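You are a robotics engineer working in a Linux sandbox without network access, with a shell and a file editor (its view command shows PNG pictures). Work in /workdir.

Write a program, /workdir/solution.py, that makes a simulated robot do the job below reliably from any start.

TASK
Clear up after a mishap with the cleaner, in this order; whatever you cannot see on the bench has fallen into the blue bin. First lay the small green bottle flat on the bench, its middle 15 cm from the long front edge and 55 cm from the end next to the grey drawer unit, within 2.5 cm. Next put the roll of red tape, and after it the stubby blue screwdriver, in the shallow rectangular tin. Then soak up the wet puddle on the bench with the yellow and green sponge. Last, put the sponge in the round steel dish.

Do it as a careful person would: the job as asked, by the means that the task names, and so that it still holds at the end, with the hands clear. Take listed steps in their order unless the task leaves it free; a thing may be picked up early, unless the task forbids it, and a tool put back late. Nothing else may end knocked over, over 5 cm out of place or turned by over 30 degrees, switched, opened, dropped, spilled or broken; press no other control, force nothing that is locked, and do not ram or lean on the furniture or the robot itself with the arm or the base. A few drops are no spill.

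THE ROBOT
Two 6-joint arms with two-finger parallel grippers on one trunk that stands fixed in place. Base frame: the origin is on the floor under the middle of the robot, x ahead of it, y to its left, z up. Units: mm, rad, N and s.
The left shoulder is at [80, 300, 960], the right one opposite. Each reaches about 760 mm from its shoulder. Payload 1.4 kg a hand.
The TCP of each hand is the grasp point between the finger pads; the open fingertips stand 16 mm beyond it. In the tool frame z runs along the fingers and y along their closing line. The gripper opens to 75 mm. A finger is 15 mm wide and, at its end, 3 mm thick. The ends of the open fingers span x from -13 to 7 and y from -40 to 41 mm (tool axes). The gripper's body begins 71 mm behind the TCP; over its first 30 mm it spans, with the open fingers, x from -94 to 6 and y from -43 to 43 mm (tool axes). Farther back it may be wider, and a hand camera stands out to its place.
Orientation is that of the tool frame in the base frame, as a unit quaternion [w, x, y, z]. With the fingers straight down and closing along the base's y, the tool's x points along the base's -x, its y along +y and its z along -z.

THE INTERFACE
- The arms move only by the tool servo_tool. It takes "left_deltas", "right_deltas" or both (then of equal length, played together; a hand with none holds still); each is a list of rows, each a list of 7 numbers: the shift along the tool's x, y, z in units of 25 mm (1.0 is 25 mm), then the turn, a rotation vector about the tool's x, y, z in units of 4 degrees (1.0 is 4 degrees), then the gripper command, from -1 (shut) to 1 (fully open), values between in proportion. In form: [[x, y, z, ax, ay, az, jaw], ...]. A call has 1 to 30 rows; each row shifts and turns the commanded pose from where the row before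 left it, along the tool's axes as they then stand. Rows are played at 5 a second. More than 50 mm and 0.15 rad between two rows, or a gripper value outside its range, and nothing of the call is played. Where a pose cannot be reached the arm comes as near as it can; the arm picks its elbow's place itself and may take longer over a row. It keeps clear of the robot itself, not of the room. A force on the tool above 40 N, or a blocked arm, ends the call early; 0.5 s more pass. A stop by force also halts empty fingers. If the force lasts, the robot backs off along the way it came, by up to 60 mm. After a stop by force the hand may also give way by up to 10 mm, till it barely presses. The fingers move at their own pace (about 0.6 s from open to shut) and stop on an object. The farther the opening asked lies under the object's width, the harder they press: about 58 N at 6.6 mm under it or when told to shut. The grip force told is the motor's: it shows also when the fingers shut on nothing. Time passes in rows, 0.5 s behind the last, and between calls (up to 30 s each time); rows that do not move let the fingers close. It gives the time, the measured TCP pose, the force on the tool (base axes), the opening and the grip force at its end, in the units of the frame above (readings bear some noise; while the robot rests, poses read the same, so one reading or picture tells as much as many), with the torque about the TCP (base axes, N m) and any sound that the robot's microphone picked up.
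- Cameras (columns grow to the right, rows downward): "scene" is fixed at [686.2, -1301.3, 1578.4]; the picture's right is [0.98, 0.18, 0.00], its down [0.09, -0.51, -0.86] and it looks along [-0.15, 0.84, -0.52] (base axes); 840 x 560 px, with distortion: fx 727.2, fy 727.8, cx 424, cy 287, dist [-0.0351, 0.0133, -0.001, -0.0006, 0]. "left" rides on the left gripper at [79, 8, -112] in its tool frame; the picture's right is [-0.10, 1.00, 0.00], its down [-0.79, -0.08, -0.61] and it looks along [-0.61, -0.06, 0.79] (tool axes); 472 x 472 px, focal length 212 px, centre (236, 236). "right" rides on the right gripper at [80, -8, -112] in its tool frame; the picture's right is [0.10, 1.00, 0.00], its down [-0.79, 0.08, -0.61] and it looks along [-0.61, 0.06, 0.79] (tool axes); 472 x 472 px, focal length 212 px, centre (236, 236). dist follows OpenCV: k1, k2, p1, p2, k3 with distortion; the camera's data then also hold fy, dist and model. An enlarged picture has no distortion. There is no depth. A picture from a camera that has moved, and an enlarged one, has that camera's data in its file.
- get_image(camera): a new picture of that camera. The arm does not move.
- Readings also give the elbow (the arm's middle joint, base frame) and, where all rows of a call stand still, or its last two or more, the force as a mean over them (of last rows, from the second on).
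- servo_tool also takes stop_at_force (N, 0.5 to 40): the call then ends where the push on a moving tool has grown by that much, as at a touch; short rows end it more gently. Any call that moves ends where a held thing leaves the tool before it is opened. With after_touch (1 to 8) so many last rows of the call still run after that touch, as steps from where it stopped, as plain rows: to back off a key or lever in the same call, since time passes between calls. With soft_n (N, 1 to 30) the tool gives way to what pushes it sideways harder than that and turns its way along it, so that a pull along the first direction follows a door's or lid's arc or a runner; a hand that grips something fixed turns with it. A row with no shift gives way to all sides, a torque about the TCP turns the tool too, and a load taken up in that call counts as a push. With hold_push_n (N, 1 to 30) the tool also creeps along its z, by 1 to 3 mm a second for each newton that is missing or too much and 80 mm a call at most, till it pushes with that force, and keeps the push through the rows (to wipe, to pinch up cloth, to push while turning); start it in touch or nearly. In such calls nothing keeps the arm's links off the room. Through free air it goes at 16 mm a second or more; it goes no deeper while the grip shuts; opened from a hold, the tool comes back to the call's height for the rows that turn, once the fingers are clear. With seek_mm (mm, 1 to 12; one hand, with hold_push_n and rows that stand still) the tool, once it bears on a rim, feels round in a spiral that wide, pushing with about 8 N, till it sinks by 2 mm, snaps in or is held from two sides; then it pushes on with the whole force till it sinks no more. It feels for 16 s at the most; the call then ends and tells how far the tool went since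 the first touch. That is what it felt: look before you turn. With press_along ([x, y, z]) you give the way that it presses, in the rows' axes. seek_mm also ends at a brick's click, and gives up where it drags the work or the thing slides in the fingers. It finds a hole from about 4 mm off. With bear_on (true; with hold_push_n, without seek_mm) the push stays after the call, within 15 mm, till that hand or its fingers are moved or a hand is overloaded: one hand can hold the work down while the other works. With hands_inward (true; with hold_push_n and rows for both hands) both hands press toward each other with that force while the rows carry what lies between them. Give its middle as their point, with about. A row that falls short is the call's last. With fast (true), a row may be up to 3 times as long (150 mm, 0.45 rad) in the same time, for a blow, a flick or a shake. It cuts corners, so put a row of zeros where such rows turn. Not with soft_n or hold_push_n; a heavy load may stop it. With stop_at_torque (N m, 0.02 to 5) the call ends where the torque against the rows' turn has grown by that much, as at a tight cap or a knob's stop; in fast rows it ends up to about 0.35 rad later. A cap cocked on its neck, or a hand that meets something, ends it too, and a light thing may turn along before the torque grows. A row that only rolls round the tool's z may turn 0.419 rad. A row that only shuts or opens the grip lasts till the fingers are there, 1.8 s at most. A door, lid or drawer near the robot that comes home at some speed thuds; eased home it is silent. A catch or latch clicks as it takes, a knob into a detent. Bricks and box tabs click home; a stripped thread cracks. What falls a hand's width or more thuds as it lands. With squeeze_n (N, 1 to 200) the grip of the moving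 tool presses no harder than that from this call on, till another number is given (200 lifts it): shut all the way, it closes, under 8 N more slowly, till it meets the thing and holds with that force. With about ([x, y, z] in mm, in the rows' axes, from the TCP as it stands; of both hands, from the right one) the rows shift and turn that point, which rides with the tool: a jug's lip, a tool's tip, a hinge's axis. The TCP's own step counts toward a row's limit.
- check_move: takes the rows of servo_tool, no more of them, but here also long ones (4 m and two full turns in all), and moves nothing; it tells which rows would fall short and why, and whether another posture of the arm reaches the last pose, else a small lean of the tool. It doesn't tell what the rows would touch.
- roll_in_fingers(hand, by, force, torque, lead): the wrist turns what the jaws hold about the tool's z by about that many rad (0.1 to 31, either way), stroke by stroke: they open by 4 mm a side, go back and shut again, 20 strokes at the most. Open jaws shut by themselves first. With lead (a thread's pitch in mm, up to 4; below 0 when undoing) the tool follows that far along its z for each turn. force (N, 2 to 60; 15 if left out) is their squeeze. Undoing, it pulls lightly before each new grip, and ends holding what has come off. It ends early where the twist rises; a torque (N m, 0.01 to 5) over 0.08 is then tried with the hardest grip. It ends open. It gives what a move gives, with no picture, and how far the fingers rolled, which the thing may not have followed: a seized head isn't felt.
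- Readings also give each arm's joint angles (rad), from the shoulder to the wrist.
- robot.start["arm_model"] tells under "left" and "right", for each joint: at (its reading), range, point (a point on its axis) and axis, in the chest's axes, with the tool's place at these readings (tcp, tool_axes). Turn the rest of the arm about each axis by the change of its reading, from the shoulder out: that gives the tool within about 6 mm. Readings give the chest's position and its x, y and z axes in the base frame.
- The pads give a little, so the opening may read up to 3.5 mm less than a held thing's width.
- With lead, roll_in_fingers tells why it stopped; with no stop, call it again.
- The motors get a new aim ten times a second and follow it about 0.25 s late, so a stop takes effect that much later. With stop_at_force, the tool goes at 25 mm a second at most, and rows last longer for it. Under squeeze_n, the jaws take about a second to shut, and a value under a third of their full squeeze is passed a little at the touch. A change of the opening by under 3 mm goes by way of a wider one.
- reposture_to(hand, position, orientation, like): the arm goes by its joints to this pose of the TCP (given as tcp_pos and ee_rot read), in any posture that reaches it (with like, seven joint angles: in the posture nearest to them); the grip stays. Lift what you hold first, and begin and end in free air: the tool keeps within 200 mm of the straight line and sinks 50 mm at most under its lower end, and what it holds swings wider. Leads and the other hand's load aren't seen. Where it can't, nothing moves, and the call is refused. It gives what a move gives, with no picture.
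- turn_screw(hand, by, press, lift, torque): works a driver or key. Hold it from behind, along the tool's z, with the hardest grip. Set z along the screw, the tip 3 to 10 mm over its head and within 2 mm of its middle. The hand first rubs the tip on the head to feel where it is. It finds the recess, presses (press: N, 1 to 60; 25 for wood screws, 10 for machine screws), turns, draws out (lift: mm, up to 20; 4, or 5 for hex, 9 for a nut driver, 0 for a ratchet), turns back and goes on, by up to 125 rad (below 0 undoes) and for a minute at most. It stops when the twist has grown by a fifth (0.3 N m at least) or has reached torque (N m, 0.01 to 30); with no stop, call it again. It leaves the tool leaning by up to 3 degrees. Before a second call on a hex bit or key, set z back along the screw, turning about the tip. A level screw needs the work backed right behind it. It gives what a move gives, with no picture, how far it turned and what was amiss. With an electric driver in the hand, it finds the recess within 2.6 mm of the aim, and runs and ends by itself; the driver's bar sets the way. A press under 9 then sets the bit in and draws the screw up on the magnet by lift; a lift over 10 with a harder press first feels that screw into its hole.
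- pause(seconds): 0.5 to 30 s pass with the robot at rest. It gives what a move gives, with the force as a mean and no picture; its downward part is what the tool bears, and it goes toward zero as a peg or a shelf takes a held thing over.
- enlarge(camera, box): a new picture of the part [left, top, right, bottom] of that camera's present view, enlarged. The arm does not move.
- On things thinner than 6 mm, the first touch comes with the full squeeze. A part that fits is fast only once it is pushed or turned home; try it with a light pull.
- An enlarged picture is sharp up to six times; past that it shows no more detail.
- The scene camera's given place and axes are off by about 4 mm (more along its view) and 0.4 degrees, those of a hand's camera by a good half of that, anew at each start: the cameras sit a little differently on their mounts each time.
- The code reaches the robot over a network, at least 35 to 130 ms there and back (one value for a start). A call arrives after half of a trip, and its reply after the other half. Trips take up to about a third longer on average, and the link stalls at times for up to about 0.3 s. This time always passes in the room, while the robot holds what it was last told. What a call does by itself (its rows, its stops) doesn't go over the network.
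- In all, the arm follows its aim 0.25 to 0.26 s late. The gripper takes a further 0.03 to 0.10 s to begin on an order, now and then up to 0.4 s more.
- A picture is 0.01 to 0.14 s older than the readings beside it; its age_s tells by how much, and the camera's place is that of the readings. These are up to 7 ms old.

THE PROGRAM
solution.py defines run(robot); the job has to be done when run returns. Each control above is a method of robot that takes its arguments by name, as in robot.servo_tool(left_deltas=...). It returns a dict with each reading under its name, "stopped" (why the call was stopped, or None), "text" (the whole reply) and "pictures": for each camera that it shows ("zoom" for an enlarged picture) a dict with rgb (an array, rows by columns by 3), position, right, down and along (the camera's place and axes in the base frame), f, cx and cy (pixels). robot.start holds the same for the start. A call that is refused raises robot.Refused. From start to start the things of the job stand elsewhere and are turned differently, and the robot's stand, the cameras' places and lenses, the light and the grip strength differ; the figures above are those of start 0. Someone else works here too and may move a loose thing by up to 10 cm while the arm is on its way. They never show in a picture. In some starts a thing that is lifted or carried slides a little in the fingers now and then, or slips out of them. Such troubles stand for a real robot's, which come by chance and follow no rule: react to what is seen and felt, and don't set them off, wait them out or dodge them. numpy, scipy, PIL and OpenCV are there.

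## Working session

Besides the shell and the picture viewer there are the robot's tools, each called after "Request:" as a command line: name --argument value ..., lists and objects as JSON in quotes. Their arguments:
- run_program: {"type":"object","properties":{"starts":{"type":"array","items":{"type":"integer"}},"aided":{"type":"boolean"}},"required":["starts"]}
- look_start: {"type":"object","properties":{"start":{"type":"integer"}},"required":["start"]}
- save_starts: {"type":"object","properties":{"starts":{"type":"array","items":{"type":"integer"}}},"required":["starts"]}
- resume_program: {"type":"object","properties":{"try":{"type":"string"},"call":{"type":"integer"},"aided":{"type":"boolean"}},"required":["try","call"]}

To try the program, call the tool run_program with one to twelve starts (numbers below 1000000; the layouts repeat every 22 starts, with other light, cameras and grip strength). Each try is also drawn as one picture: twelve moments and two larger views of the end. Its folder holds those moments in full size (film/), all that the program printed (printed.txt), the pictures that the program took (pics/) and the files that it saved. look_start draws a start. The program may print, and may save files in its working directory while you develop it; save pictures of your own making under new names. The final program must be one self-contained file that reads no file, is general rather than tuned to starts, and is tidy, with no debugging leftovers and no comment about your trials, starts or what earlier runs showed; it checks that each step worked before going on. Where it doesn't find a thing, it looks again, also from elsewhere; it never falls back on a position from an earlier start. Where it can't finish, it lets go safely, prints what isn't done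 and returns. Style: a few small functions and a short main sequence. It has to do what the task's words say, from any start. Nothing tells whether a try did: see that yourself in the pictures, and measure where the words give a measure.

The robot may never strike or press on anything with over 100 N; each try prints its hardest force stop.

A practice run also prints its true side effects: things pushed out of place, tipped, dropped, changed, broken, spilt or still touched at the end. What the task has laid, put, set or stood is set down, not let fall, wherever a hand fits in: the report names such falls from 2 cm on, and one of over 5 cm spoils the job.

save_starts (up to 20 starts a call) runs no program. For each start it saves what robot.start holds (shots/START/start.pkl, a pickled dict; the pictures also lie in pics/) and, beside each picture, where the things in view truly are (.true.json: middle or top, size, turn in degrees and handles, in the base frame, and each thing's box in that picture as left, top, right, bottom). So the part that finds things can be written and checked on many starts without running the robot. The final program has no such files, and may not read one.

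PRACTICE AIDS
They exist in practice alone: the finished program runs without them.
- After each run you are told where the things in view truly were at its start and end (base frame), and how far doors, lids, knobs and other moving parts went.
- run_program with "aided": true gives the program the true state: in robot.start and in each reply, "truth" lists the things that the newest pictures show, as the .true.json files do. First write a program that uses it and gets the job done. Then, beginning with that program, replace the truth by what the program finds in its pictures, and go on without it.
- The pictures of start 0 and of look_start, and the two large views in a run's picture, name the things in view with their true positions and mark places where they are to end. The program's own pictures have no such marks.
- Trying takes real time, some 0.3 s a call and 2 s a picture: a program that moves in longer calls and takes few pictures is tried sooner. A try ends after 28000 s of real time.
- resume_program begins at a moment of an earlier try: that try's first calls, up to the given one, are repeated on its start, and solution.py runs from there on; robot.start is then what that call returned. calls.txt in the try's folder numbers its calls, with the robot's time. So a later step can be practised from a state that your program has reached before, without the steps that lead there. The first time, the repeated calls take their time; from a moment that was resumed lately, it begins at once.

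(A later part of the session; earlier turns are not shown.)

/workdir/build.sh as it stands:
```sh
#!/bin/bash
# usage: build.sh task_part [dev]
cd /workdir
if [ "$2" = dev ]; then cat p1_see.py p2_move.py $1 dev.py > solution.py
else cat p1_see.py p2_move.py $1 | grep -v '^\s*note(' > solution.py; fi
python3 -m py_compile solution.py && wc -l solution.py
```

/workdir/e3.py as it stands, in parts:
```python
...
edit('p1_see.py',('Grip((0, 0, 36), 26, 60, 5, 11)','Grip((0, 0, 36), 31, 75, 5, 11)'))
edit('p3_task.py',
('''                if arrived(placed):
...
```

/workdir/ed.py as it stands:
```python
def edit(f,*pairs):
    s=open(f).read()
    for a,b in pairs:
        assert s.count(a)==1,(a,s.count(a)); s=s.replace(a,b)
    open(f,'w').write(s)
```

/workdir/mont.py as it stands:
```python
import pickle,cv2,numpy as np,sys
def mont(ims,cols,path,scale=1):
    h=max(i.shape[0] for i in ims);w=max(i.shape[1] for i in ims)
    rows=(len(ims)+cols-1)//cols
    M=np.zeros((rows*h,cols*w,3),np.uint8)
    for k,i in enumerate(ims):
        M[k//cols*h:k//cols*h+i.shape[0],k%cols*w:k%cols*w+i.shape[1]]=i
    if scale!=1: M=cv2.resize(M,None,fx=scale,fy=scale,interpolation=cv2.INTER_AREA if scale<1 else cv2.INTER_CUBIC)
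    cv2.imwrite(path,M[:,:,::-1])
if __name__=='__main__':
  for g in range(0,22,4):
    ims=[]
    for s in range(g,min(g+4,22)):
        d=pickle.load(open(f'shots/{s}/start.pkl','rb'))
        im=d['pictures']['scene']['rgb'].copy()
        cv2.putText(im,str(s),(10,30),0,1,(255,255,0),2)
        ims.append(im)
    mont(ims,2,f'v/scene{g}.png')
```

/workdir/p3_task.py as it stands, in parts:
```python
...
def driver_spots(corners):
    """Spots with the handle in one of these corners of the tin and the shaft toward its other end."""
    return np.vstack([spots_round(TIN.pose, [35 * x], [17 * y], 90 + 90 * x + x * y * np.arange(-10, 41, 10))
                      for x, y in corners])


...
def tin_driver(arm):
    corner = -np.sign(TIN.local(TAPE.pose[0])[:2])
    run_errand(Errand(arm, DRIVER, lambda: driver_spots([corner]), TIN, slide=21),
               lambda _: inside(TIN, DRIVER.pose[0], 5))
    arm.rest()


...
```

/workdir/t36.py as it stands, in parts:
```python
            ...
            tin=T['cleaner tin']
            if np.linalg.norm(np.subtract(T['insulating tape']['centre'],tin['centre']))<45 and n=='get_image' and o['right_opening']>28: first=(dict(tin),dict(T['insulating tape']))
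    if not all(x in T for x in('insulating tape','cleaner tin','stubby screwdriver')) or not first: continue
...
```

```bash
cd /workdir && export OMP_NUM_THREADS=1 OPENBLAS_NUM_THREADS=1; sed -i "s/ and n=='get_image' and o\['right_opening'\]>28/ and n=='get_image' and T['insulating tape']['centre'][2]<778/" t36.py; python3 t36.py
```

```text
013_start0 tape0 (-28, -10, 773) tape (-26, -12, 773) handle (35, 17, 781) yaw 201 rise 15 z 788.0 sponge z 790.0
013_start16 tape0 (27, -5, 773) tape (20, -1, 773) handle (-35, 12, 784) yaw 346 rise 32 z 798.0 sponge z 790.0
013_start22 tape0 (-28, -13, 773) tape (-29, -11, 773) handle (37, 17, 780) yaw 174 rise 0 z 780.0 sponge z 806.0
013_start7 tape0 (-27, 9, 773) tape (-28, 11, 773) handle (37, -19, 781) yaw 157 rise 13 z 787.0 sponge z 790.0
013_start9 tape0 (28, 11, 773) tape (29, 12, 773) handle (-35, -18, 781) yaw 40 rise 13 z 787.0 sponge z 790.0
014_start38 tape0 (-28, -13, 773) tape (-27, -13, 773) handle (23, -40, 808) yaw 90 rise -26 z 796.0 sponge z 776.0
014_start44 tape0 (-29, -8, 773) tape (-29, -9, 773) handle (37, 18, 781) yaw 196 rise 15 z 788.0 sponge z 790.0
014_start47 tape0 (-29, -11, 773) tape (-29, -12, 773) handle (37, 17, 781) yaw 210 rise 15 z 788.0 sponge z 790.0
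014_start49 tape0 (27, 12, 773) tape (29, 12, 773) handle (-36, -19, 781) yaw 43 rise 13 z 787.0 sponge z 790.0
014_start54 tape0 (30, -11, 773) tape (30, -12, 773) handle (-36, 19, 781) yaw 320 rise 13 z 787.0 sponge z 790.0
014_start66 tape0 (-27, -7, 773) tape (-29, -13, 773) handle (30, 10, 781) yaw 216 rise 15 z 788.0 sponge z 790.0
015_start38 tape0 (-25, -12, 773) tape (-26, -12, 773) handle (29, 17, 781) yaw 210 rise 17 z 789.0 sponge z 790.0
015_start52 tape0 (-28, -12, 773) tape (-28, -12, 773) handle (35, 19, 781) yaw 226 rise 13 z 787.0 sponge z 790.0
015_start56 tape0 (28, -9, 773) tape (28, -8, 773) handle (-33, 18, 781) yaw 340 rise 16 z 788.0 sponge z 790.0
015_start57 tape0 (-28, -12, 773) tape (-29, -12, 773) handle (35, 19, 781) yaw 221 rise 13 z 787.0 sponge z 790.0
015_start88 tape0 (-29, -9, 773) tape (-30, -8, 773) handle (37, 20, 781) yaw 195 rise 15 z 788.0 sponge z 790.0
016_start1 tape0 (-29, 11, 773) tape (-25, 12, 773) handle (35, -20, 781) yaw 141 rise 15 z 788.0 sponge z 790.0
016_start14 tape0 (-28, 11, 773) tape (-28, 12, 773) handle (36, -19, 781) yaw 139 rise 13 z 787.0 sponge z 790.0
016_start15 tape0 (-30, -12, 773) tape (-30, -12, 773) handle (36, 14, 781) yaw 186 rise 13 z 787.0 sponge z 790.0
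016_start2 tape0 (-28, -11, 773) tape (-28, -11, 773) handle (34, 19, 781) yaw 180 rise 13 z 787.0 sponge z 790.0
016_start4 tape0 (29, 12, 773) tape (28, 12, 773) handle (-36, -18, 781) yaw 41 rise 13 z 787.0 sponge z 790.0
016_start50 tape0 (29, 13, 773) tape (30, 13, 773) handle (-37, -20, 781) yaw 8 rise 13 z 787.0 sponge z 790.0
017_start17 tape0 (-28, 6, 773) tape (-28, 12, 773) handle (36, -17, 781) yaw 140 rise 13 z 787.0 sponge z 790.0
017_start18 tape0 (-29, -12, 773) tape (-29, -12, 773) handle (36, 21, 781) yaw 191 rise 13 z 787.0 sponge z 790.0
017_start19 tape0 (-29, 6, 773) tape (-30, 6, 773) handle (36, -20, 781) yaw 137 rise 13 z 787.0 sponge z 790.0
017_start20 tape0 (30, -13, 773) tape (30, -13, 773) handle (-32, 20, 781) yaw 320 rise 15 z 788.0 sponge z 790.0
017_start21 tape0 (-27, -13, 773) tape (-26, -12, 773) handle (37, 20, 781) yaw 187 rise 13 z 787.0 sponge z 790.0
017_start29 tape0 (29, 13, 773) tape (29, 13, 773) handle (-32, -19, 781) yaw 38 rise 15 z 788.0 sponge z 790.0
017_start55 tape0 (26, -10, 773) tape (27, -10, 773) handle (-31, 16, 781) yaw 349 rise 15 z 788.0 sponge z 806.0
018_start23 tape0 (-29, 12, 773) tape (-29, 12, 773) handle (35, -20, 783) yaw 138 rise 8 z 787.0 sponge z 801.0
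018_start25 tape0 (-28, -12, 773) tape (-28, -11, 773) handle (34, 18, 781) yaw 199 rise 15 z 788.0 sponge z 790.0
018_start26 tape0 (28, 12, 773) tape (30, 11, 773) handle (-16, -4, 783) yaw 84 rise 13 z 789.0 sponge z 790.0
018_start28 tape0 (29, 13, 773) tape (29, 13, 773) handle (-32, -14, 782) yaw 343 rise -13 z 776.0 sponge z 790.0
018_start32 tape0 (28, -12, 773) tape (28, -13, 773) handle (-34, 19, 781) yaw 320 rise 15 z 788.0 sponge z 936.0
018_start34 tape0 (28, -8, 773) tape (28, -10, 773) handle (-37, 20, 781) yaw 341 rise 15 z 788.0 sponge z 790.0
019_start23 tape0 (-27, 10, 773) tape (-28, 10, 773) handle (30, -21, 781) yaw 142 rise 15 z 788.0 sponge z 790.0
019_start32 tape0 (29, -11, 773) tape (29, -12, 773) handle (-36, 19, 781) yaw 322 rise 13 z 787.0 sponge z 790.0
019_start37 tape0 (28, 10, 773) tape (28, 11, 773) handle (-37, -20, 781) yaw 43 rise 13 z 787.0 sponge z 806.0
019_start39 tape0 (29, -11, 773) tape (26, -2, 773) handle (-35, 19, 783) yaw 347 rise 9 z 787.0 sponge z 790.0
019_start40 tape0 (-27, -9, 773) tape (-28, -12, 773) handle (33, 13, 781) yaw 221 rise 15 z 788.0 sponge z 790.0
019_start42 tape0 (-28, 13, 773) tape (-26, 9, 773) handle (36, -18, 781) yaw 169 rise 15 z 788.0 sponge z 790.0
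019_start43 tape0 (27, 13, 773) tape (28, 13, 773) handle (-36, -18, 781) yaw 45 rise 13 z 787.0 sponge z 790.0
```

```bash
cd /workdir && export OMP_NUM_THREADS=1 OPENBLAS_NUM_THREADS=1; python3 intin.py 013_start16 019_start39 017_start55 016_start2 019_start42 017_start20; cp solution.py old/final_020.py
```

```text
013_start16
144 handle (-17, 6, 819) yaw 346 rise 0 tape (27, -5, 773) 0 tin [562, -524, 776] 153 0 o 35.1 Fz -0.7
145 handle (-23, 5, 825) yaw 346 rise -2 tape (27, -5, 773) 0 tin [562, -524, 776] 153 0 o 35.1 Fz -3.1
146 handle (-19, 6, 822) yaw 346 rise 0 tape (27, -5, 773) 0 tin [562, -524, 776] 153 0 o 35.1 Fz -1.4
147 handle (-25, 4, 827) yaw 346 rise -2 tape (27, -5, 773) 0 tin [562, -524, 776] 153 0 o 35.1 Fz -1.8
148 handle (-18, 5, 825) yaw 346 rise -2 tape (27, -5, 773) 0 tin [562, -524, 776] 153 0 o 35.1 Fz -1.5
149 handle (-24, 5, 801) yaw 346 rise -2 tape (26, -5, 773) 0 tin [562, -524, 776] 153 0 o 35.1 Fz 1.5
150 handle (-24, 5, 801) yaw 346 rise -2 tape (26, -5, 773) 0 tin [562, -524, 776] 153 0 o 35.1 Fz 3.1
151 handle (-24, 5, 801) yaw 346 rise -2 tape (26, -5, 773) 0 tin [562, -524, 776] 153 0 o 35.1 Fz 3.0
152 handle (-25, 4, 801) yaw 346 rise -2 tape (26, -5, 774) 0 tin [562, -524, 776] 153 0 o 35.1 Fz 4.4
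153 handle (-25, 5, 800) yaw 346 rise 0 tape (26, -5, 774) 0 tin [562, -524, 776] 153 0 o 34.6 Fz 5.8
154 handle (-34, 9, 800) yaw 347 rise 0 tape (19, -2, 777) 7 tin [562, -524, 776] 153 0 o 34.6 Fz 5.8
155 handle (-36, 12, 784) yaw 346 rise 32 tape (20, -1, 773) 0 tin [562, -525, 776] 153 0 o 34.0 Fz 5.6
156 handle (-35, 12, 784) yaw 346 rise 32 tape (21, -1, 773) 0 tin [563, -525, 776] 153 0 o 47.0 Fz 5.8
157 handle (-35, 12, 784) yaw 346 rise 32 tape (20, -1, 773) 0 tin [559, -526, 776] 151 0 o 46.9 Fz -2.0
019_start39
183 handle (-26, 8, 818) yaw 344 rise -6 tape (29, -11, 773) 0 tin [437, -499, 776] -132 0 o 35.2 Fz -2.0
184 handle (-26, 11, 799) yaw 345 rise -6 tape (29, -11, 773) 0 tin [437, -499, 776] -132 0 o 35.2 Fz 0.7
185 handle (-35, 25, 797) yaw 344 rise -4 tape (25, -3, 773) 0 tin [437, -499, 776] -132 0 o 35.2 Fz 3.4
186 handle (-35, 25, 795) yaw 344 rise -2 tape (25, -3, 773) 0 tin [437, -499, 776] -132 0 o 35.2 Fz 2.7
187 handle (-35, 25, 794) yaw 343 rise -2 tape (25, -3, 773) 0 tin [437, -499, 776] -132 0 o 35.2 Fz 1.8
188 handle (-36, 25, 794) yaw 343 rise -2 tape (25, -3, 773) 0 tin [437, -499, 776] -132 0 o 35.2 Fz 3.1
189 handle (-36, 25, 794) yaw 343 rise -2 tape (25, -3, 773) 0 tin [437, -499, 776] -132 0 o 35.2 Fz 2.9
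190 handle (-37, 24, 792) yaw 344 rise -2 tape (25, -3, 773) 0 tin [441, -500, 776] -134 0 o 35.2 Fz 9.6
191 handle (-36, 23, 792) yaw 344 rise -2 tape (25, -3, 773) 0 tin [442, -500, 776] -134 0 o 35.2 Fz 10.4
192 handle (-35, 6, 794) yaw 345 rise 0 tape (26, -4, 773) 0 tin [442, -500, 776] -134 0 o 35.2 Fz -3.1
201 handle (-25, 9, 816) yaw 343 rise 0 tape (26, -4, 773) 0 tin [442, -500, 776] -134 0 o 35.2 Fz -2.5
202 handle (-25, 8, 817) yaw 343 rise 0 tape (26, -4, 773) 0 tin [442, -500, 776] -134 0 o 35.2 Fz -2.3
203 handle (-26, 10, 821) yaw 343 rise 0 tape (26, -4, 773) 0 tin [442, -500, 776] -134 0 o 35.2 Fz -3.6
204 handle (-26, 10, 800) yaw 343 rise 0 tape (26, -4, 773) 0 tin [442, -500, 776] -134 0 o 35.2 Fz 2.6
205 handle (-34, 23, 793) yaw 343 rise 0 tape (26, -3, 773) 0 tin [442, -500, 776] -134 0 o 35.2 Fz -0.1
206 handle (-35, 23, 791) yaw 344 rise 0 tape (26, -2, 773) 0 tin [453, -504, 776] -135 0 o 35.2 Fz 7.1
207 handle (-35, 19, 783) yaw 347 rise 8 tape (26, -2, 773) 0 tin [457, -507, 776] -137 0 o 46.9 Fz 6.9
017_start55
186 handle (-20, 3, 819) yaw 345 rise -2 tape (26, -10, 773) 0 tin [495, -436, 776] -142 0 o 35.1 Fz -2.5
187 handle (-19, 6, 824) yaw 345 rise 0 tape (26, -10, 773) 0 tin [495, -436, 776] -142 0 o 35.1 Fz -2.8
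188 handle (-19, 6, 804) yaw 345 rise 0 tape (26, -10, 773) 0 tin [495, -436, 776] -142 0 o 35.1 Fz 1.4
189 handle (-31, 19, 796) yaw 344 rise 0 tape (26, -10, 773) 0 tin [495, -436, 776] -142 0 o 35.1 Fz 0.7
190 handle (-33, 20, 786) yaw 346 rise 6 tape (27, -9, 773) 0 tin [496, -437, 776] -143 0 o 34.8 Fz 3.8
191 handle (-34, 20, 782) yaw 346 rise 13 tape (26, -8, 774) 2 tin [496, -437, 776] -143 0 o 34.4 Fz 4.3
192 handle (-34, 20, 782) yaw 346 rise 13 tape (26, -8, 774) 2 tin [496, -437, 776] -143 0 o 34.5 Fz 4.5
193 handle (-34, 20, 782) yaw 346 rise 13 tape (26, -8, 773) 0 tin [496, -437, 776] -143 0 o 34.5 Fz 5.8
194 handle (-33, 20, 781) yaw 348 rise 15 tape (27, -8, 773) 0 tin [500, -440, 776] -146 0 o 46.2 Fz 0.8
195 handle (-31, 16, 781) yaw 349 rise 15 tape (27, -10, 773) 0 tin [500, -440, 776] -146 0 o 46.2 Fz -3.1
016_start2
145 handle (27, 10, 821) yaw 189 rise 2 tape (-28, -11, 773) 0 tin [526, -402, 776] -109 0 o 34.6 Fz -1.7
146 handle (25, 12, 806) yaw 189 rise 0 tape (-28, -11, 773) 0 tin [526, -402, 776] -109 0 o 34.6 Fz 1.1
147 handle (34, 23, 797) yaw 189 rise 0 tape (-28, -11, 773) 0 tin [526, -402, 776] -109 0 o 34.6 Fz -0.4
148 handle (32, 23, 796) yaw 183 rise 0 tape (-28, -12, 773) 0 tin [533, -410, 776] -103 0 o 34.6 Fz 5.7
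149 handle (32, 23, 796) yaw 183 rise 0 tape (-28, -11, 773) 0 tin [533, -410, 776] -103 0 o 34.6 Fz 5.1
150 handle (32, 13, 807) yaw 183 rise 0 tape (-28, -11, 773) 0 tin [533, -410, 776] -103 0 o 34.6 Fz -4.0
158 handle (26, 8, 819) yaw 187 rise 2 tape (-28, -11, 773) 0 tin [533, -410, 776] -103 0 o 34.6 Fz -1.9
159 handle (26, 11, 824) yaw 187 rise 0 tape (-28, -11, 773) 0 tin [533, -410, 776] -103 0 o 34.6 Fz -2.8
160 handle (25, 11, 807) yaw 188 rise 0 tape (-28, -11, 773) 0 tin [533, -410, 776] -103 0 o 34.6 Fz 1.1
161 handle (25, 12, 805) yaw 188 rise 0 tape (-28, -11, 773) 0 tin [533, -410, 776] -103 0 o 34.6 Fz 0.9
162 handle (35, 21, 796) yaw 188 rise 0 tape (-28, -11, 773) 0 tin [533, -410, 776] -103 0 o 34.6 Fz -0.4
163 handle (36, 27, 802) yaw 188 rise 0 tape (-28, -11, 773) 0 tin [533, -411, 776] -103 0 o 34.6 Fz 2.1
164 handle (36, 23, 797) yaw 188 rise 0 tape (-28, -11, 773) 0 tin [533, -411, 776] -103 0 o 34.6 Fz 2.2
165 handle (34, 22, 796) yaw 184 rise 0 tape (-29, -11, 773) 0 tin [539, -416, 776] -100 0 o 34.6 Fz 7.3
166 handle (34, 21, 796) yaw 184 rise 0 tape (-29, -11, 773) 0 tin [540, -416, 776] -100 0 o 34.6 Fz 6.6
167 handle (35, 12, 807) yaw 184 rise 0 tape (-29, -11, 773) 0 tin [540, -416, 776] -100 0 o 34.6 Fz -3.8
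176 handle (29, 10, 821) yaw 188 rise 0 tape (-29, -11, 773) 0 tin [540, -416, 776] -100 0 o 34.4 Fz -1.8
177 handle (27, 12, 805) yaw 188 rise 0 tape (-29, -11, 773) 0 tin [540, -416, 776] -100 0 o 34.4 Fz 2.0
178 handle (36, 23, 797) yaw 188 rise 2 tape (-29, -11, 773) 0 tin [540, -416, 776] -100 0 o 34.4 Fz 0.6
179 handle (34, 24, 796) yaw 184 rise 0 tape (-28, -11, 773) 0 tin [545, -421, 776] -96 0 o 34.4 Fz 5.2
180 handle (34, 19, 781) yaw 180 rise 13 tape (-28, -11, 773) 0 tin [549, -423, 776] -93 0 o 47.5 Fz 4.1
019_start42
187 handle (24, -9, 819) yaw 167 rise -2 tape (-28, 13, 773) 0 tin [408, -441, 776] -30 0 o 33.8 Fz -0.3
188 handle (26, -8, 801) yaw 167 rise -2 tape (-28, 13, 773) 0 tin [408, -441, 776] -30 0 o 33.8 Fz 1.6
189 handle (35, -17, 794) yaw 167 rise 0 tape (-27, 11, 773) 0 tin [408, -441, 776] -30 0 o 33.8 Fz 1.6
190 handle (38, -18, 794) yaw 167 rise 0 tape (-25, 7, 773) 0 tin [408, -441, 776] -30 0 o 33.8 Fz 2.0
191 handle (38, -18, 785) yaw 168 rise 8 tape (-26, 8, 774) 0 tin [408, -442, 776] -30 0 o 33.8 Fz 6.7
192 handle (36, -18, 781) yaw 169 rise 15 tape (-26, 9, 773) 0 tin [407, -445, 776] -32 0 o 46.5 Fz 0.2
193 handle (36, -18, 781) yaw 169 rise 15 tape (-26, 9, 773) 0 tin [407, -445, 776] -32 0 o 46.5 Fz -2.4
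017_start20
124 handle (-26, 12, 823) yaw 318 rise 0 tape (30, -13, 773) 0 tin [410, -453, 776] -31 0 o 35.0 Fz 0.2
125 handle (-25, 10, 825) yaw 318 rise -2 tape (30, -13, 773) 0 tin [410, -453, 776] -31 0 o 35.0 Fz -3.4
126 handle (-25, 9, 805) yaw 317 rise 0 tape (30, -13, 773) 0 tin [410, -453, 776] -31 0 o 35.0 Fz 0.3
127 handle (-36, 21, 797) yaw 317 rise 0 tape (30, -13, 773) 0 tin [410, -453, 776] -31 0 o 35.0 Fz -1.8
128 handle (-33, 20, 784) yaw 319 rise 8 tape (29, -13, 774) 0 tin [411, -452, 776] -31 0 o 35.0 Fz 4.1
129 handle (-33, 20, 782) yaw 319 rise 13 tape (29, -13, 774) 0 tin [411, -452, 776] -31 0 o 34.7 Fz 6.7
130 handle (-32, 20, 781) yaw 320 rise 15 tape (29, -13, 773) 0 tin [410, -449, 776] -32 0 o 47.0 Fz 2.8
131 handle (-32, 20, 781) yaw 320 rise 15 tape (30, -13, 773) 0 tin [409, -448, 776] -32 0 o 47.0 Fz -3.5
```

View /workdir/start0/pics/000_scene.png

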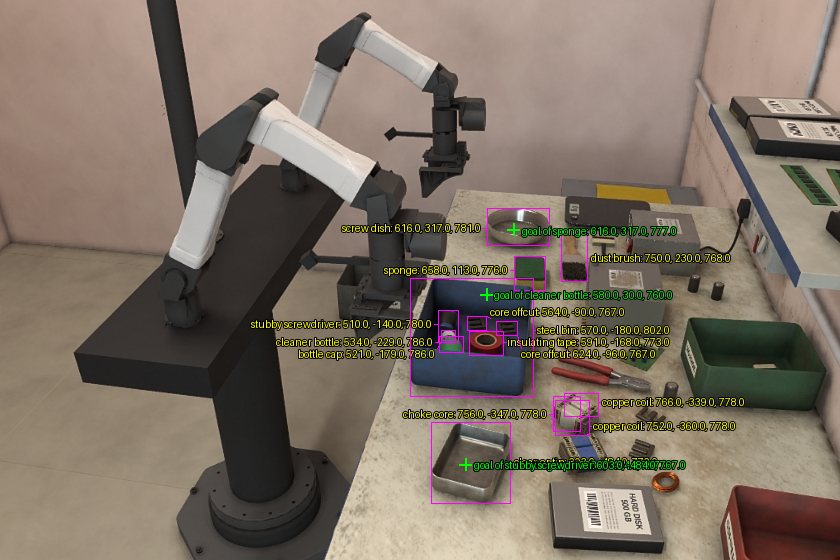

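```bash
cd /workdir && export OMP_NUM_THREADS=1 OPENBLAS_NUM_THREADS=1; cat runs/020_start110/pics/019_left.json; cat > chk.py <<'EOF'
# for clean runs: first survey view of the puddle, last right-hand view (puddle's place, bottle), last view of dish
import sys,glob,cv2,os,numpy as np
from mont import mont
ims=[]
for r in sorted(glob.glob(f'runs/{sys.argv[1]}*')):
    fs=[f for f in sorted(glob.glob(r+'/pics/*.png')) if not os.path.basename(f).startswith('000')]
    L=[f for f in fs if 'left' in f];R=[f for f in fs if 'right' in f]
    col=[]
    for f in (L[0],R[-1],L[-1]):
        im=cv2.imread(f)[:300,40:440,::-1].copy();cv2.putText(im,r.split('start')[1]+' '+os.path.basename(f)[:5],(5,22),0,.7,(255,255,0),2);col.append(im)
    ims.append(np.vstack(col))
mont(ims,len(ims),'v/show.png',float(sys.argv[2]) if len(sys.argv)>2 else 0.7)
EOF
python3 chk.py 020
```

```text
{"position": [426.3, 198.4, 1026.6], "right": [0.3321, 0.9424, 0.0413], "down": [0.552, -0.2298, 0.8016], "along": [0.7649, -0.2434, -0.5965], "f": 212.2, "cx": 236.0, "cy": 236.0, "age_s": 0.116}
```

View /workdir/v/show.png

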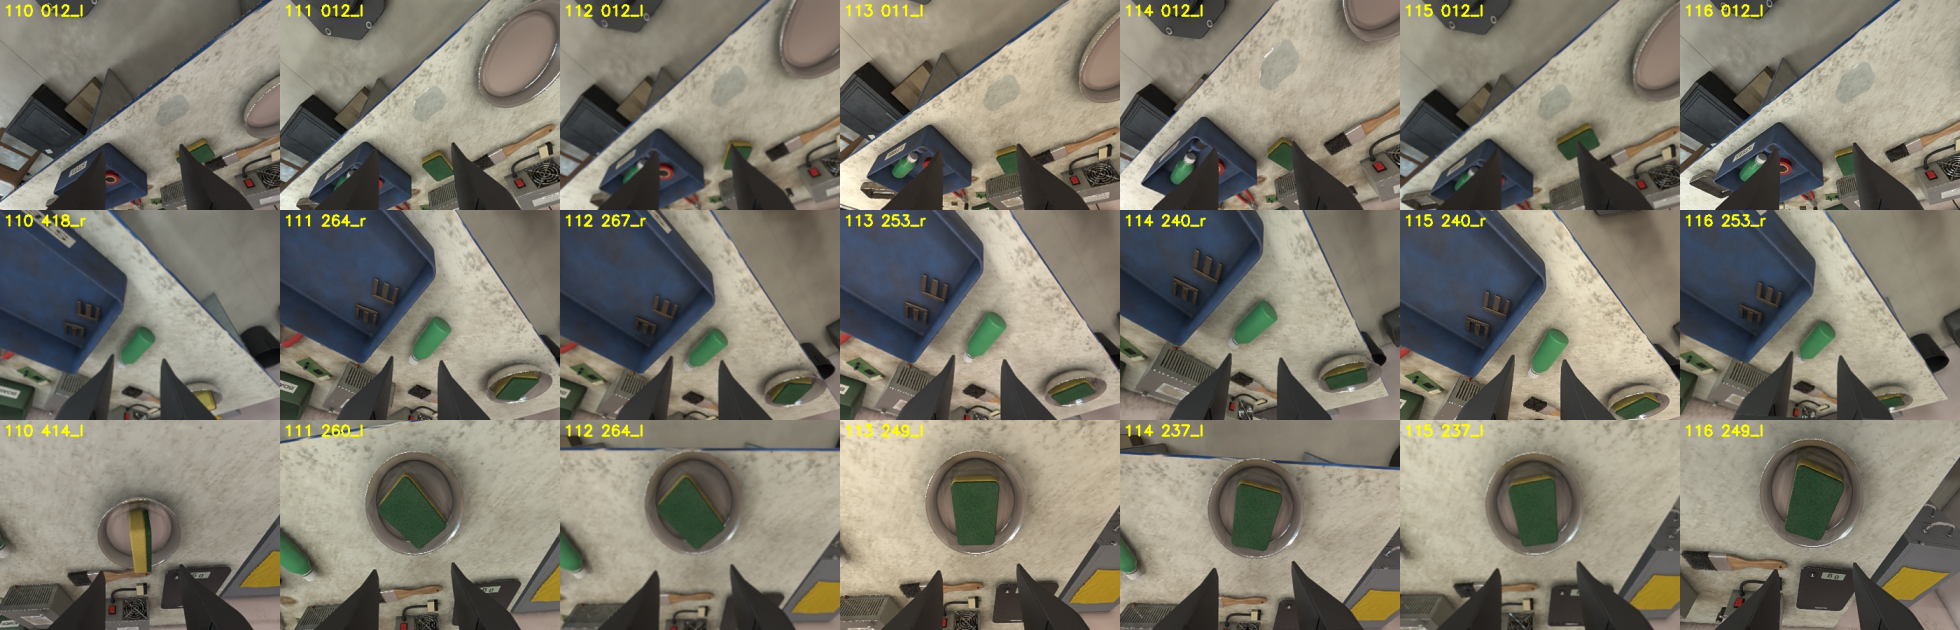

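```bash
cd /workdir && python3 - <<'EOF'
from ed import edit
edit('p3_task.py',("[35 * x], [17 * y]","[35 * x], [15 * y]"),("TIN, slide=21)","TIN, slide=24)"))
EOF
./build.sh p3_task.py dev; cat t31.py
```

```text
1156 solution.py
import glob,re,pickle,numpy as np,sys
for f in sorted(glob.glob(sys.argv[1]+'/dev.txt')):
    L=open(f).read().split('\n');s=''
    for k,l in enumerate(L):
        if 'PLAN sponge' in l:
            js=[j for j in range(k,min(k+25,len(L))) if ' jaws ' in L[j]]
            if len(js)<2 or any('PRINT' in x for x in L[k:js[1]]): s+=' | retry';continue
            j=js[1];o=lambda x:re.search(r' o ([\d.]+)',x).group(1)
            s+=' | p%s d%s Fz%s o %s %s'%(re.search(r'\) \d+ (\d+)',l).group(1),re.sub(r'[ .]+',' ',re.search(r' d (\[.*?\])',L[j-1]).group(1)),re.search(r'F \[.*?(-?\d+)\.\]',L[j-1]).group(1),o(L[j]),o(L[j+2]))
    print(f[5:-8],s)
```

Request:
run_program --starts '[110,116,16,2,55,37,39]' --aided true

```text
start 110: the program ran to its end; ended at 475 s after 270 calls; force stops 0; side effects: none; picture: runs/021_start110/film.png
truly, at the start (base frame, mm): cleaner bottle middle [534.0, -229.0, 786.0], turned -166.0 degrees; insulating tape middle [591.0, -168.0, 773.0], turned -90.0 degrees; cleaner tin middle [603.0, -484.0, 776.0], turned -100.0 degrees; stubby screwdriver middle [510.0, -140.0, 780.0], turned -90.0 degrees; sponge middle [658.0, 113.0, 776.0]; screw dish middle [616.0, 317.0, 781.0], turned -5.0 degrees; bottle cap middle [521.0, -179.0, 786.0], turned -166.0 degrees; steel bin middle [570.0, -180.0, 802.0], turned -90.0 degrees; core offcut middle [625.0, -261.0, 767.0], turned 8.0 degrees; core offcut middle [564.0, -90.0, 767.0], turned 109.0 degrees; core offcut middle [624.0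, -96.0, 767.0], turned -71.0 degrees; choke core middle [756.0, -347.0, 778.0], turned -125.0 degrees; copper coil middle [752.0, -360.0, 778.0], turned -125.0 degrees; dust brush middle [750.0, 230.0, 768.0], turned -86.0 degrees; copper coil middle [766.0, -339.0, 778.0], turned -125.0 degrees; steel yoke middle [781.0, -365.0, 778.0], turned -125.0 degrees
truly, at the end (base frame, mm): cleaner bottle middle [582.0, 23.0, 781.0], turned 95.0 degrees; wide bench top top [650.0, -120.0, 760.0], turned -90.0 degrees; insulating tape middle [594.0, -451.0, 773.0], turned -144.0 degrees; cleaner tin middle [603.0, -480.0, 776.0], turned -99.0 degrees; stubby screwdriver middle [603.0, -491.0, 788.0], turned 105.0 degrees; sponge middle [617.0, 322.0, 790.0]; screw dish middle [616.0, 317.0, 781.0], turned -5.0 degrees; core offcut middle [625.0, -261.0, 767.0], turned 8.0 degrees; steel bin middle [570.0, -180.0, 802.0], turned -90.0 degrees; scrap scale tare button middle [754.0, 410.0, 779.0], slid to -0.0 (shut 0.0, open 2.0); copper coil middle [752.0, -360.0, 778.0], turned -125.0 degrees; choke core middle [765.0, -442.0, 778.0], turned -70.0 degrees; choke core middle [756.0, -347.0, 778.0], turned -125.0 degrees; copper coil middle [765.0, -429.0, 778.0], turned -70.0 degrees; copper coil middle [773.0, -452.0, 778.0], turned -70.0 degrees; copper coil middle [766.0, -339.0, 778.0], turned -125.0 degrees
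truly, parts that move: scrap scale tare button slides from 0 (shut) to 2 (open) mm: -0 at the start, -0 to -0 on the way, -0 at the end; supply rocker switch turns from -11 (shut) to 11 (open) degrees: -11 at the start, -11 to -11 on the way, -11 at the end; supply fan wheel turns from 0 (shut) to 360 (open) degrees: 0 at the start, 0 to 0 on the way, 0 at the end
Trying again, because the sponge had to be drawn nearer.
Trying again, because the sponge is not in the hand.

start 116: the program ran to its end; ended at 411 s after 222 calls; force stops 0; side effects: none; picture: runs/021_start116/film.png
truly, at the start (base frame, mm): cleaner bottle middle [484.0, -179.0, 786.0], turned -166.0 degrees; insulating tape middle [541.0, -118.0, 773.0], turned -90.0 degrees; cleaner tin middle [473.0, -377.0, 776.0], turned 173.0 degrees; stubby screwdriver middle [460.0, -90.0, 780.0], turned -90.0 degrees; sponge middle [644.0, 67.0, 776.0]; screw dish middle [528.0, 433.0, 781.0], turned 171.0 degrees; bottle cap middle [471.0, -129.0, 786.0], turned -166.0 degrees; core offcut middle [575.0, -211.0, 767.0], turned 8.0 degrees; steel bin middle [520.0, -130.0, 802.0], turned -90.0 degrees; core offcut middle [514.0, -40.0, 767.0], turned 109.0 degrees; copper coil middle [702.0, -310.0, 778.0], turned -125.0 degrees; choke core middle [706.0, -297.0, 778.0], turned -125.0 degrees; dust brush middle [700.0, 280.0, 768.0], turned -86.0 degrees; core offcut middle [574.0, -46.0, 767.0], turned -71.0 degrees; copper coil middle [716.0, -289.0, 778.0], turned -125.0 degrees; copper coil middle [715.0, -379.0, 778.0], turned -70.0 degrees
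truly, at the end (base frame, mm): wide bench top top [600.0, -70.0, 760.0], turned -90.0 degrees; insulating tape middle [446.0, -365.0, 773.0], turned 60.0 degrees; cleaner tin middle [473.0, -379.0, 776.0], turned 172.0 degrees; stubby screwdriver middle [483.0, -397.0, 787.0], turned 165.0 degrees; sponge middle [532.0, 433.0, 790.0]; screw dish middle [528.0, 433.0, 781.0], turned 171.0 degrees; scrap scale tare button middle [704.0, 460.0, 779.0], slid to -0.0 (shut 0.0, open 2.0); choke core middle [715.0, -392.0, 778.0], turned -70.0 degrees; copper coil middle [715.0, -379.0, 778.0], turned -70.0 degrees; copper coil middle [723.0, -402.0, 778.0], turned -70.0 degrees; copper coil middle [702.0, -310.0, 778.0], turned -125.0 degrees; steel bin middle [520.0, -130.0, 802.0], turned -90.0 degrees; choke core middle [706.0, -297.0, 778.0], turned -125.0 degrees; copper coil middle [716.0, -289.0, 778.0], turned -125.0 degrees; steel yoke middle [744.0, -381.0, 778.0], turned -70.0 degrees; dust brush middle [700.0, 280.0, 768.0], turned -86.0 degrees
truly, parts that move: scrap scale tare button slides from 0 (shut) to 2 (open) mm: -0 at the start, -0 to -0 on the way, -0 at the end; supply rocker switch turns from -11 (shut) to 11 (open) degrees: -11 at the start, -11 to -11 on the way, -11 at the end; dead supply fan wheel turns from 0 (shut) to 360 (open) degrees: 0 at the start, 0 to 0 on the way, 0 at the end; supply fan wheel turns from 0 (shut) to 360 (open) degrees: 0 at the start, 0 to 0 on the way, 0 at the end
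Trying again, because the screwdriver is not where it was.

start 16: the program ran to its end; ended at 453 s after 267 calls; force stops 0; side effects: none; picture: runs/021_start16/film.png
truly, at the start (base frame, mm): cleaner bottle middle [484.0, -279.0, 786.0], turned -166.0 degrees; insulating tape middle [541.0, -218.0, 773.0], turned -90.0 degrees; cleaner tin middle [566.0, -542.0, 776.0], turned 159.0 degrees; stubby screwdriver middle [460.0, -190.0, 780.0], turned -90.0 degrees; sponge middle [643.0, -9.0, 776.0]; screw dish middle [544.0, 269.0, 781.0], turned -73.0 degrees; bottle cap middle [471.0, -229.0, 786.0], turned -166.0 degrees; steel bin middle [520.0, -230.0, 802.0], turned -90.0 degrees; core offcut middle [575.0, -311.0, 767.0], turned 8.0 degrees; core offcut middle [514.0, -140.0, 767.0], turned 109.0 degrees; core offcut middle [574.0, -146.0, 767.0], turned -71.0 degrees; choke core middle [706.0, -397.0, 778.0], turned -125.0 degrees; copper coil middle [702.0, -410.0, 778.0], turned -125.0 degrees; dust brush middle [700.0, 180.0, 768.0], turned -86.0 degrees; copper coil middle [716.0, -389.0, 778.0], turned -125.0 degrees; pliers middle [754.0, -278.0, 768.0], turned -15.0 degrees
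truly, at the end (base frame, mm): cleaner bottle middle [525.0, -6.0, 781.0], turned 108.0 degrees; wide bench top top [600.0, -170.0, 760.0], turned -90.0 degrees; insulating tape middle [540.0, -499.0, 773.0], turned 168.0 degrees; cleaner tin middle [558.0, -522.0, 776.0], turned 153.0 degrees; stubby screwdriver middle [564.0, -536.0, 788.0], turned 139.0 degrees; sponge middle [547.0, 271.0, 790.0]; screw dish middle [544.0, 269.0, 781.0], turned -73.0 degrees; core offcut middle [575.0, -311.0, 767.0], turned 9.0 degrees; steel bin middle [519.0, -230.0, 802.0], turned -90.0 degrees; copper coil middle [702.0, -410.0, 778.0], turned -125.0 degrees; choke core middle [706.0, -397.0, 778.0], turned -125.0 degrees; scrap scale tare button middle [704.0, 360.0, 779.0], slid to -0.0 (shut 0.0, open 2.0); copper coil middle [716.0, -389.0, 778.0], turned -125.0 degrees; copper coil middle [715.0, -479.0, 778.0], turned -70.0 degrees; choke core middle [715.0, -492.0, 778.0], turned -70.0 degrees; core offcut middle [514.0, -140.0, 767.0], turned 109.0 degrees
truly, parts that move: scrap scale tare button slides from 0 (shut) to 2 (open) mm: -0 at the start, -0 to -0 on the way, -0 at the end; supply rocker switch turns from -11 (shut) to 11 (open) degrees: -11 at the start, -11 to -11 on the way, -11 at the end; dead supply fan wheel turns from 0 (shut) to 360 (open) degrees: 0 at the start, 0 to 0 on the way, 0 at the end; supply fan wheel turns from 0 (shut) to 360 (open) degrees: 0 at the start, 0 to 0 on the way, 0 at the end

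start 2: the program ran to its end; ended at 404 s after 216 calls; force stops 0; side effects: none; picture: runs/021_start2/film.png
truly, at the start (base frame, mm): cleaner bottle middle [484.0, -179.0, 786.0], turned -166.0 degrees; insulating tape middle [541.0, -118.0, 773.0], turned -90.0 degrees; cleaner tin middle [528.0, -404.0, 776.0], turned -110.0 degrees; stubby screwdriver middle [460.0, -90.0, 780.0], turned -90.0 degrees; sponge middle [630.0, 97.0, 776.0]; screw dish middle [451.0, 340.0, 781.0], turned 15.0 degrees; bottle cap middle [471.0, -129.0, 786.0], turned -166.0 degrees; core offcut middle [575.0, -211.0, 767.0], turned 8.0 degrees; steel bin middle [520.0, -130.0, 802.0], turned -90.0 degrees; core offcut middle [514.0, -40.0, 767.0], turned 109.0 degrees; copper coil middle [702.0, -310.0, 778.0], turned -125.0 degrees; choke core middle [706.0, -297.0, 778.0], turned -125.0 degrees; dust brush middle [700.0, 280.0, 768.0], turned -86.0 degrees; core offcut middle [574.0, -46.0, 767.0], turned -71.0 degrees; copper coil middle [716.0, -289.0, 778.0], turned -125.0 degrees; copper coil middle [715.0, -379.0, 778.0], turned -70.0 degrees
truly, at the end (base frame, mm): cleaner bottle middle [532.0, 77.0, 782.0], turned 100.0 degrees; wide bench top top [600.0, -70.0, 760.0], turned -90.0 degrees; insulating tape middle [529.0, -377.0, 773.0], turned -34.0 degrees; cleaner tin middle [533.0, -406.0, 776.0], turned -101.0 degrees; stubby screwdriver middle [545.0, -419.0, 787.0], turned 83.0 degrees; sponge middle [454.0, 343.0, 790.0]; screw dish middle [451.0, 340.0, 781.0], turned 15.0 degrees; core offcut middle [575.0, -211.0, 767.0], turned 8.0 degrees; scrap scale tare button middle [704.0, 460.0, 779.0], slid to -0.0 (shut 0.0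, open 2.0); choke core middle [715.0, -392.0, 778.0], turned -70.0 degrees; copper coil middle [715.0, -379.0, 778.0], turned -70.0 degrees; copper coil middle [702.0, -310.0, 778.0], turned -125.0 degrees; copper coil middle [723.0, -402.0, 778.0], turned -70.0 degrees; steel bin middle [520.0, -130.0, 802.0], turned -90.0 degrees; choke core middle [706.0, -297.0, 778.0], turned -125.0 degrees; copper coil middle [716.0, -289.0, 778.0], turned -125.0 degrees
truly, parts that move: supply rocker switch turns from -11 (shut) to 11 (open) degrees: -11 at the start, -11 to -11 on the way, -11 at the end; scrap scale tare button slides from 0 (shut) to 2 (open) mm: -0 at the start, -0 to -0 on the way, -0 at the end; supply fan wheel turns from 0 (shut) to 360 (open) degrees: 0 at the start, 0 to 0 on the way, 0 at the end
Trying again, because something is under the right hand.

start 55: the program ran to its end; ended at 455 s after 255 calls; force stops 0; side effects: none; picture: runs/021_start55/film.png
truly, at the start (base frame, mm): cleaner bottle middle [534.0, -229.0, 786.0], turned -166.0 degrees; wide bench top top [650.0, -120.0, 760.0], turned -90.0 degrees; insulating tape middle [591.0, -168.0, 773.0], turned -90.0 degrees; cleaner tin middle [500.0, -438.0, 776.0], turned -141.0 degrees; stubby screwdriver middle [510.0, -140.0, 780.0], turned -90.0 degrees; sponge middle [688.0, 33.0, 776.0]; screw dish middle [581.0, 340.0, 781.0], turned -171.0 degrees; bottle cap middle [521.0, -179.0, 786.0], turned -166.0 degrees; steel bin middle [570.0, -180.0, 802.0], turned -90.0 degrees; core offcut middle [625.0, -261.0, 767.0], turned 8.0 degrees; core offcut middle [564.0, -90.0, 767.0], turned 109.0 degrees; core offcut middle [624.0, -96.0, 767.0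], turned -71.0 degrees; choke core middle [756.0, -347.0, 778.0], turned -125.0 degrees; copper coil middle [752.0, -360.0, 778.0], turned -125.0 degrees; dust brush middle [750.0, 230.0, 768.0], turned -86.0 degrees; copper coil middle [766.0, -339.0, 778.0], turned -125.0 degrees
truly, at the end (base frame, mm): cleaner bottle middle [580.0, 33.0, 782.0], turned 106.0 degrees; wide bench top top [650.0, -120.0, 760.0], turned -90.0 degrees; insulating tape middle [477.0, -445.0, 773.0], turned 154.0 degrees; cleaner tin middle [503.0, -437.0, 776.0], turned -144.0 degrees; stubby screwdriver middle [519.0, -435.0, 788.0], turned -165.0 degrees; sponge middle [583.0, 341.0, 790.0]; screw dish middle [581.0, 340.0, 781.0], turned -171.0 degrees; core offcut middle [625.0, -261.0, 767.0], turned 9.0 degrees; steel bin middle [570.0, -180.0, 802.0], turned -90.0 degrees; copper coil middle [752.0, -360.0, 778.0], turned -125.0 degrees; scrap scale tare button middle [754.0, 410.0, 779.0], slid to -0.0 (shut 0.0, open 2.0); choke core middle [756.0, -347.0, 778.0], turned -125.0 degrees; choke core middle [765.0, -442.0, 778.0], turned -70.0 degrees; copper coil middle [765.0, -429.0, 778.0], turned -70.0 degrees; copper coil middle [766.0, -339.0, 778.0], turned -125.0 degrees; copper coil middle [773.0, -452.0, 778.0], turned -70.0 degrees
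truly, parts that move: supply rocker switch turns from -11 (shut) to 11 (open) degrees: -11 at the start, -11 to -11 on the way, -11 at the end; scrap scale tare button slides from 0 (shut) to 2 (open) mm: -0 at the start, -0 to -0 on the way, -0 at the end; supply fan wheel turns from 0 (shut) to 360 (open) degrees: 0 at the start, 0 to 0 on the way, 0 at the end
Trying again, because something is under the right hand.

start 37: the program ran to its end; ended at 417 s after 225 calls; force stops 0; side effects: none; picture: runs/021_start37/film.png
truly, at the start (base frame, mm): cleaner bottle middle [484.0, -179.0, 786.0], turned -166.0 degrees; insulating tape middle [541.0, -118.0, 773.0], turned -90.0 degrees; cleaner tin middle [445.0, -399.0, 776.0], turned -107.0 degrees; stubby screwdriver middle [460.0, -90.0, 780.0], turned -90.0 degrees; sponge middle [626.0, 96.0, 776.0]; screw dish middle [493.0, 322.0, 781.0], turned -10.0 degrees; bottle cap middle [471.0, -129.0, 786.0], turned -166.0 degrees; core offcut middle [575.0, -211.0, 767.0], turned 8.0 degrees; steel bin middle [520.0, -130.0, 802.0], turned -90.0 degrees; core offcut middle [514.0, -40.0, 767.0], turned 109.0 degrees; copper coil middle [702.0, -310.0, 778.0], turned -125.0 degrees; choke core middle [706.0, -297.0, 778.0], turned -125.0 degrees; dust brush middle [700.0, 280.0, 768.0], turned -86.0 degrees; core offcut middle [574.0, -46.0, 767.0], turned -71.0 degrees; copper coil middle [716.0, -289.0, 778.0], turned -125.0 degrees; copper coil middle [715.0, -379.0, 778.0], turned -70.0 degrees
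truly, at the end (base frame, mm): cleaner bottle middle [533.0, 76.0, 782.0], turned 105.0 degrees; insulating tape middle [464.0, -371.0, 773.0], turned -85.0 degrees; cleaner tin middle [444.0, -395.0, 776.0], turned -108.0 degrees; stubby screwdriver middle [430.0, -400.0, 788.0], turned 58.0 degrees; sponge middle [496.0, 321.0, 790.0]; screw dish middle [493.0, 322.0, 781.0], turned -9.0 degrees; core offcut middle [576.0, -212.0, 767.0], turned 8.0 degrees; scrap scale tare button middle [704.0, 460.0, 779.0], slid to -0.0 (shut 0.0, open 2.0); choke core middle [715.0, -392.0, 778.0], turned -70.0 degrees; copper coil middle [715.0, -379.0, 778.0], turned -70.0 degrees; copper coil middle [723.0, -402.0, 778.0], turned -70.0 degrees; copper coil middle [702.0, -310.0, 778.0], turned -125.0 degrees; steel bin middle [521.0, -130.0, 802.0], turned -90.0 degrees; choke core middle [706.0, -297.0, 778.0], turned -125.0 degrees; dust brush middle [700.0, 280.0, 768.0], turned -86.0 degrees; copper coil middle [716.0, -289.0, 778.0], turned -125.0 degrees
truly, parts that move: scrap scale tare button slides from 0 (shut) to 2 (open) mm: -0 at the start, -0 to -0 on the way, -0 at the end; supply rocker switch turns from -11 (shut) to 11 (open) degrees: -11 at the start, -11 to -11 on the way, -11 at the end; supply fan wheel turns from 0 (shut) to 360 (open) degrees: 0 at the start, 0 to 0 on the way, 0 at the end

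start 39: the program ran to its end; ended at 419 s after 231 calls; force stops 0; side effects: none; picture: runs/021_start39/film.png
truly, at the start (base frame, mm): cleaner bottle middle [484.0, -229.0, 786.0], turned -166.0 degrees; insulating tape middle [541.0, -168.0, 773.0], turned -90.0 degrees; cleaner tin middle [439.0, -505.0, 776.0], turned -131.0 degrees; stubby screwdriver middle [460.0, -140.0, 780.0], turned -90.0 degrees; sponge middle [564.0, 123.0, 776.0]; screw dish middle [482.0, 284.0, 781.0], turned 156.0 degrees; bottle cap middle [471.0, -179.0, 786.0], turned -166.0 degrees; steel bin middle [520.0, -180.0, 802.0], turned -90.0 degrees; core offcut middle [575.0, -261.0, 767.0], turned 8.0 degrees; core offcut middle [514.0, -90.0, 767.0], turned 109.0 degrees; core offcut middle [574.0, -96.0, 767.0], turned -71.0 degrees; choke core middle [706.0, -347.0, 778.0], turned -125.0 degrees; copper coil middle [702.0, -360.0, 778.0], turned -125.0 degrees; dust brush middle [700.0, 230.0, 768.0], turned -86.0 degrees; copper coil middle [716.0, -339.0, 778.0], turned -125.0 degrees; scrap scale tare button middle [704.0, 410.0, 779.0], slid to -0.0 (shut 0.0, open 2.0)
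truly, at the end (base frame, mm): cleaner bottle middle [535.0, 29.0, 782.0], turned 100.0 degrees; wide bench top top [600.0, -120.0, 760.0], turned -90.0 degrees; insulating tape middle [472.0, -485.0, 773.0], turned -101.0 degrees; cleaner tin middle [445.0, -498.0, 776.0], turned -132.0 degrees; stubby screwdriver middle [430.0, -506.0, 787.0], turned 16.0 degrees; sponge middle [486.0, 283.0, 790.0]; screw dish middle [482.0, 284.0, 781.0], turned 156.0 degrees; core offcut middle [575.0, -261.0, 767.0], turned 8.0 degrees; steel bin middle [520.0, -180.0, 802.0], turned -90.0 degrees; scrap scale tare button middle [704.0, 410.0, 779.0], slid to -0.0 (shut 0.0, open 2.0); copper coil middle [702.0, -360.0, 778.0], turned -125.0 degrees; choke core middle [715.0, -442.0, 778.0], turned -70.0 degrees; choke core middle [706.0, -347.0, 778.0], turned -125.0 degrees; copper coil middle [715.0, -429.0, 778.0], turned -70.0 degrees; copper coil middle [723.0, -452.0, 778.0], turned -70.0 degrees; copper coil middle [716.0, -339.0, 778.0], turned -125.0 degrees
truly, parts that move: scrap scale tare button slides from 0 (shut) to 2 (open) mm: -0 at the start, -0 to -0 on the way, -0 at the end; supply rocker switch turns from -11 (shut) to 11 (open) degrees: -11 at the start, -11 to -11 on the way, -11 at the end; supply fan wheel turns from 0 (shut) to 360 (open) degrees: 0 at the start, 0 to 0 on the way, 0 at the end
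```

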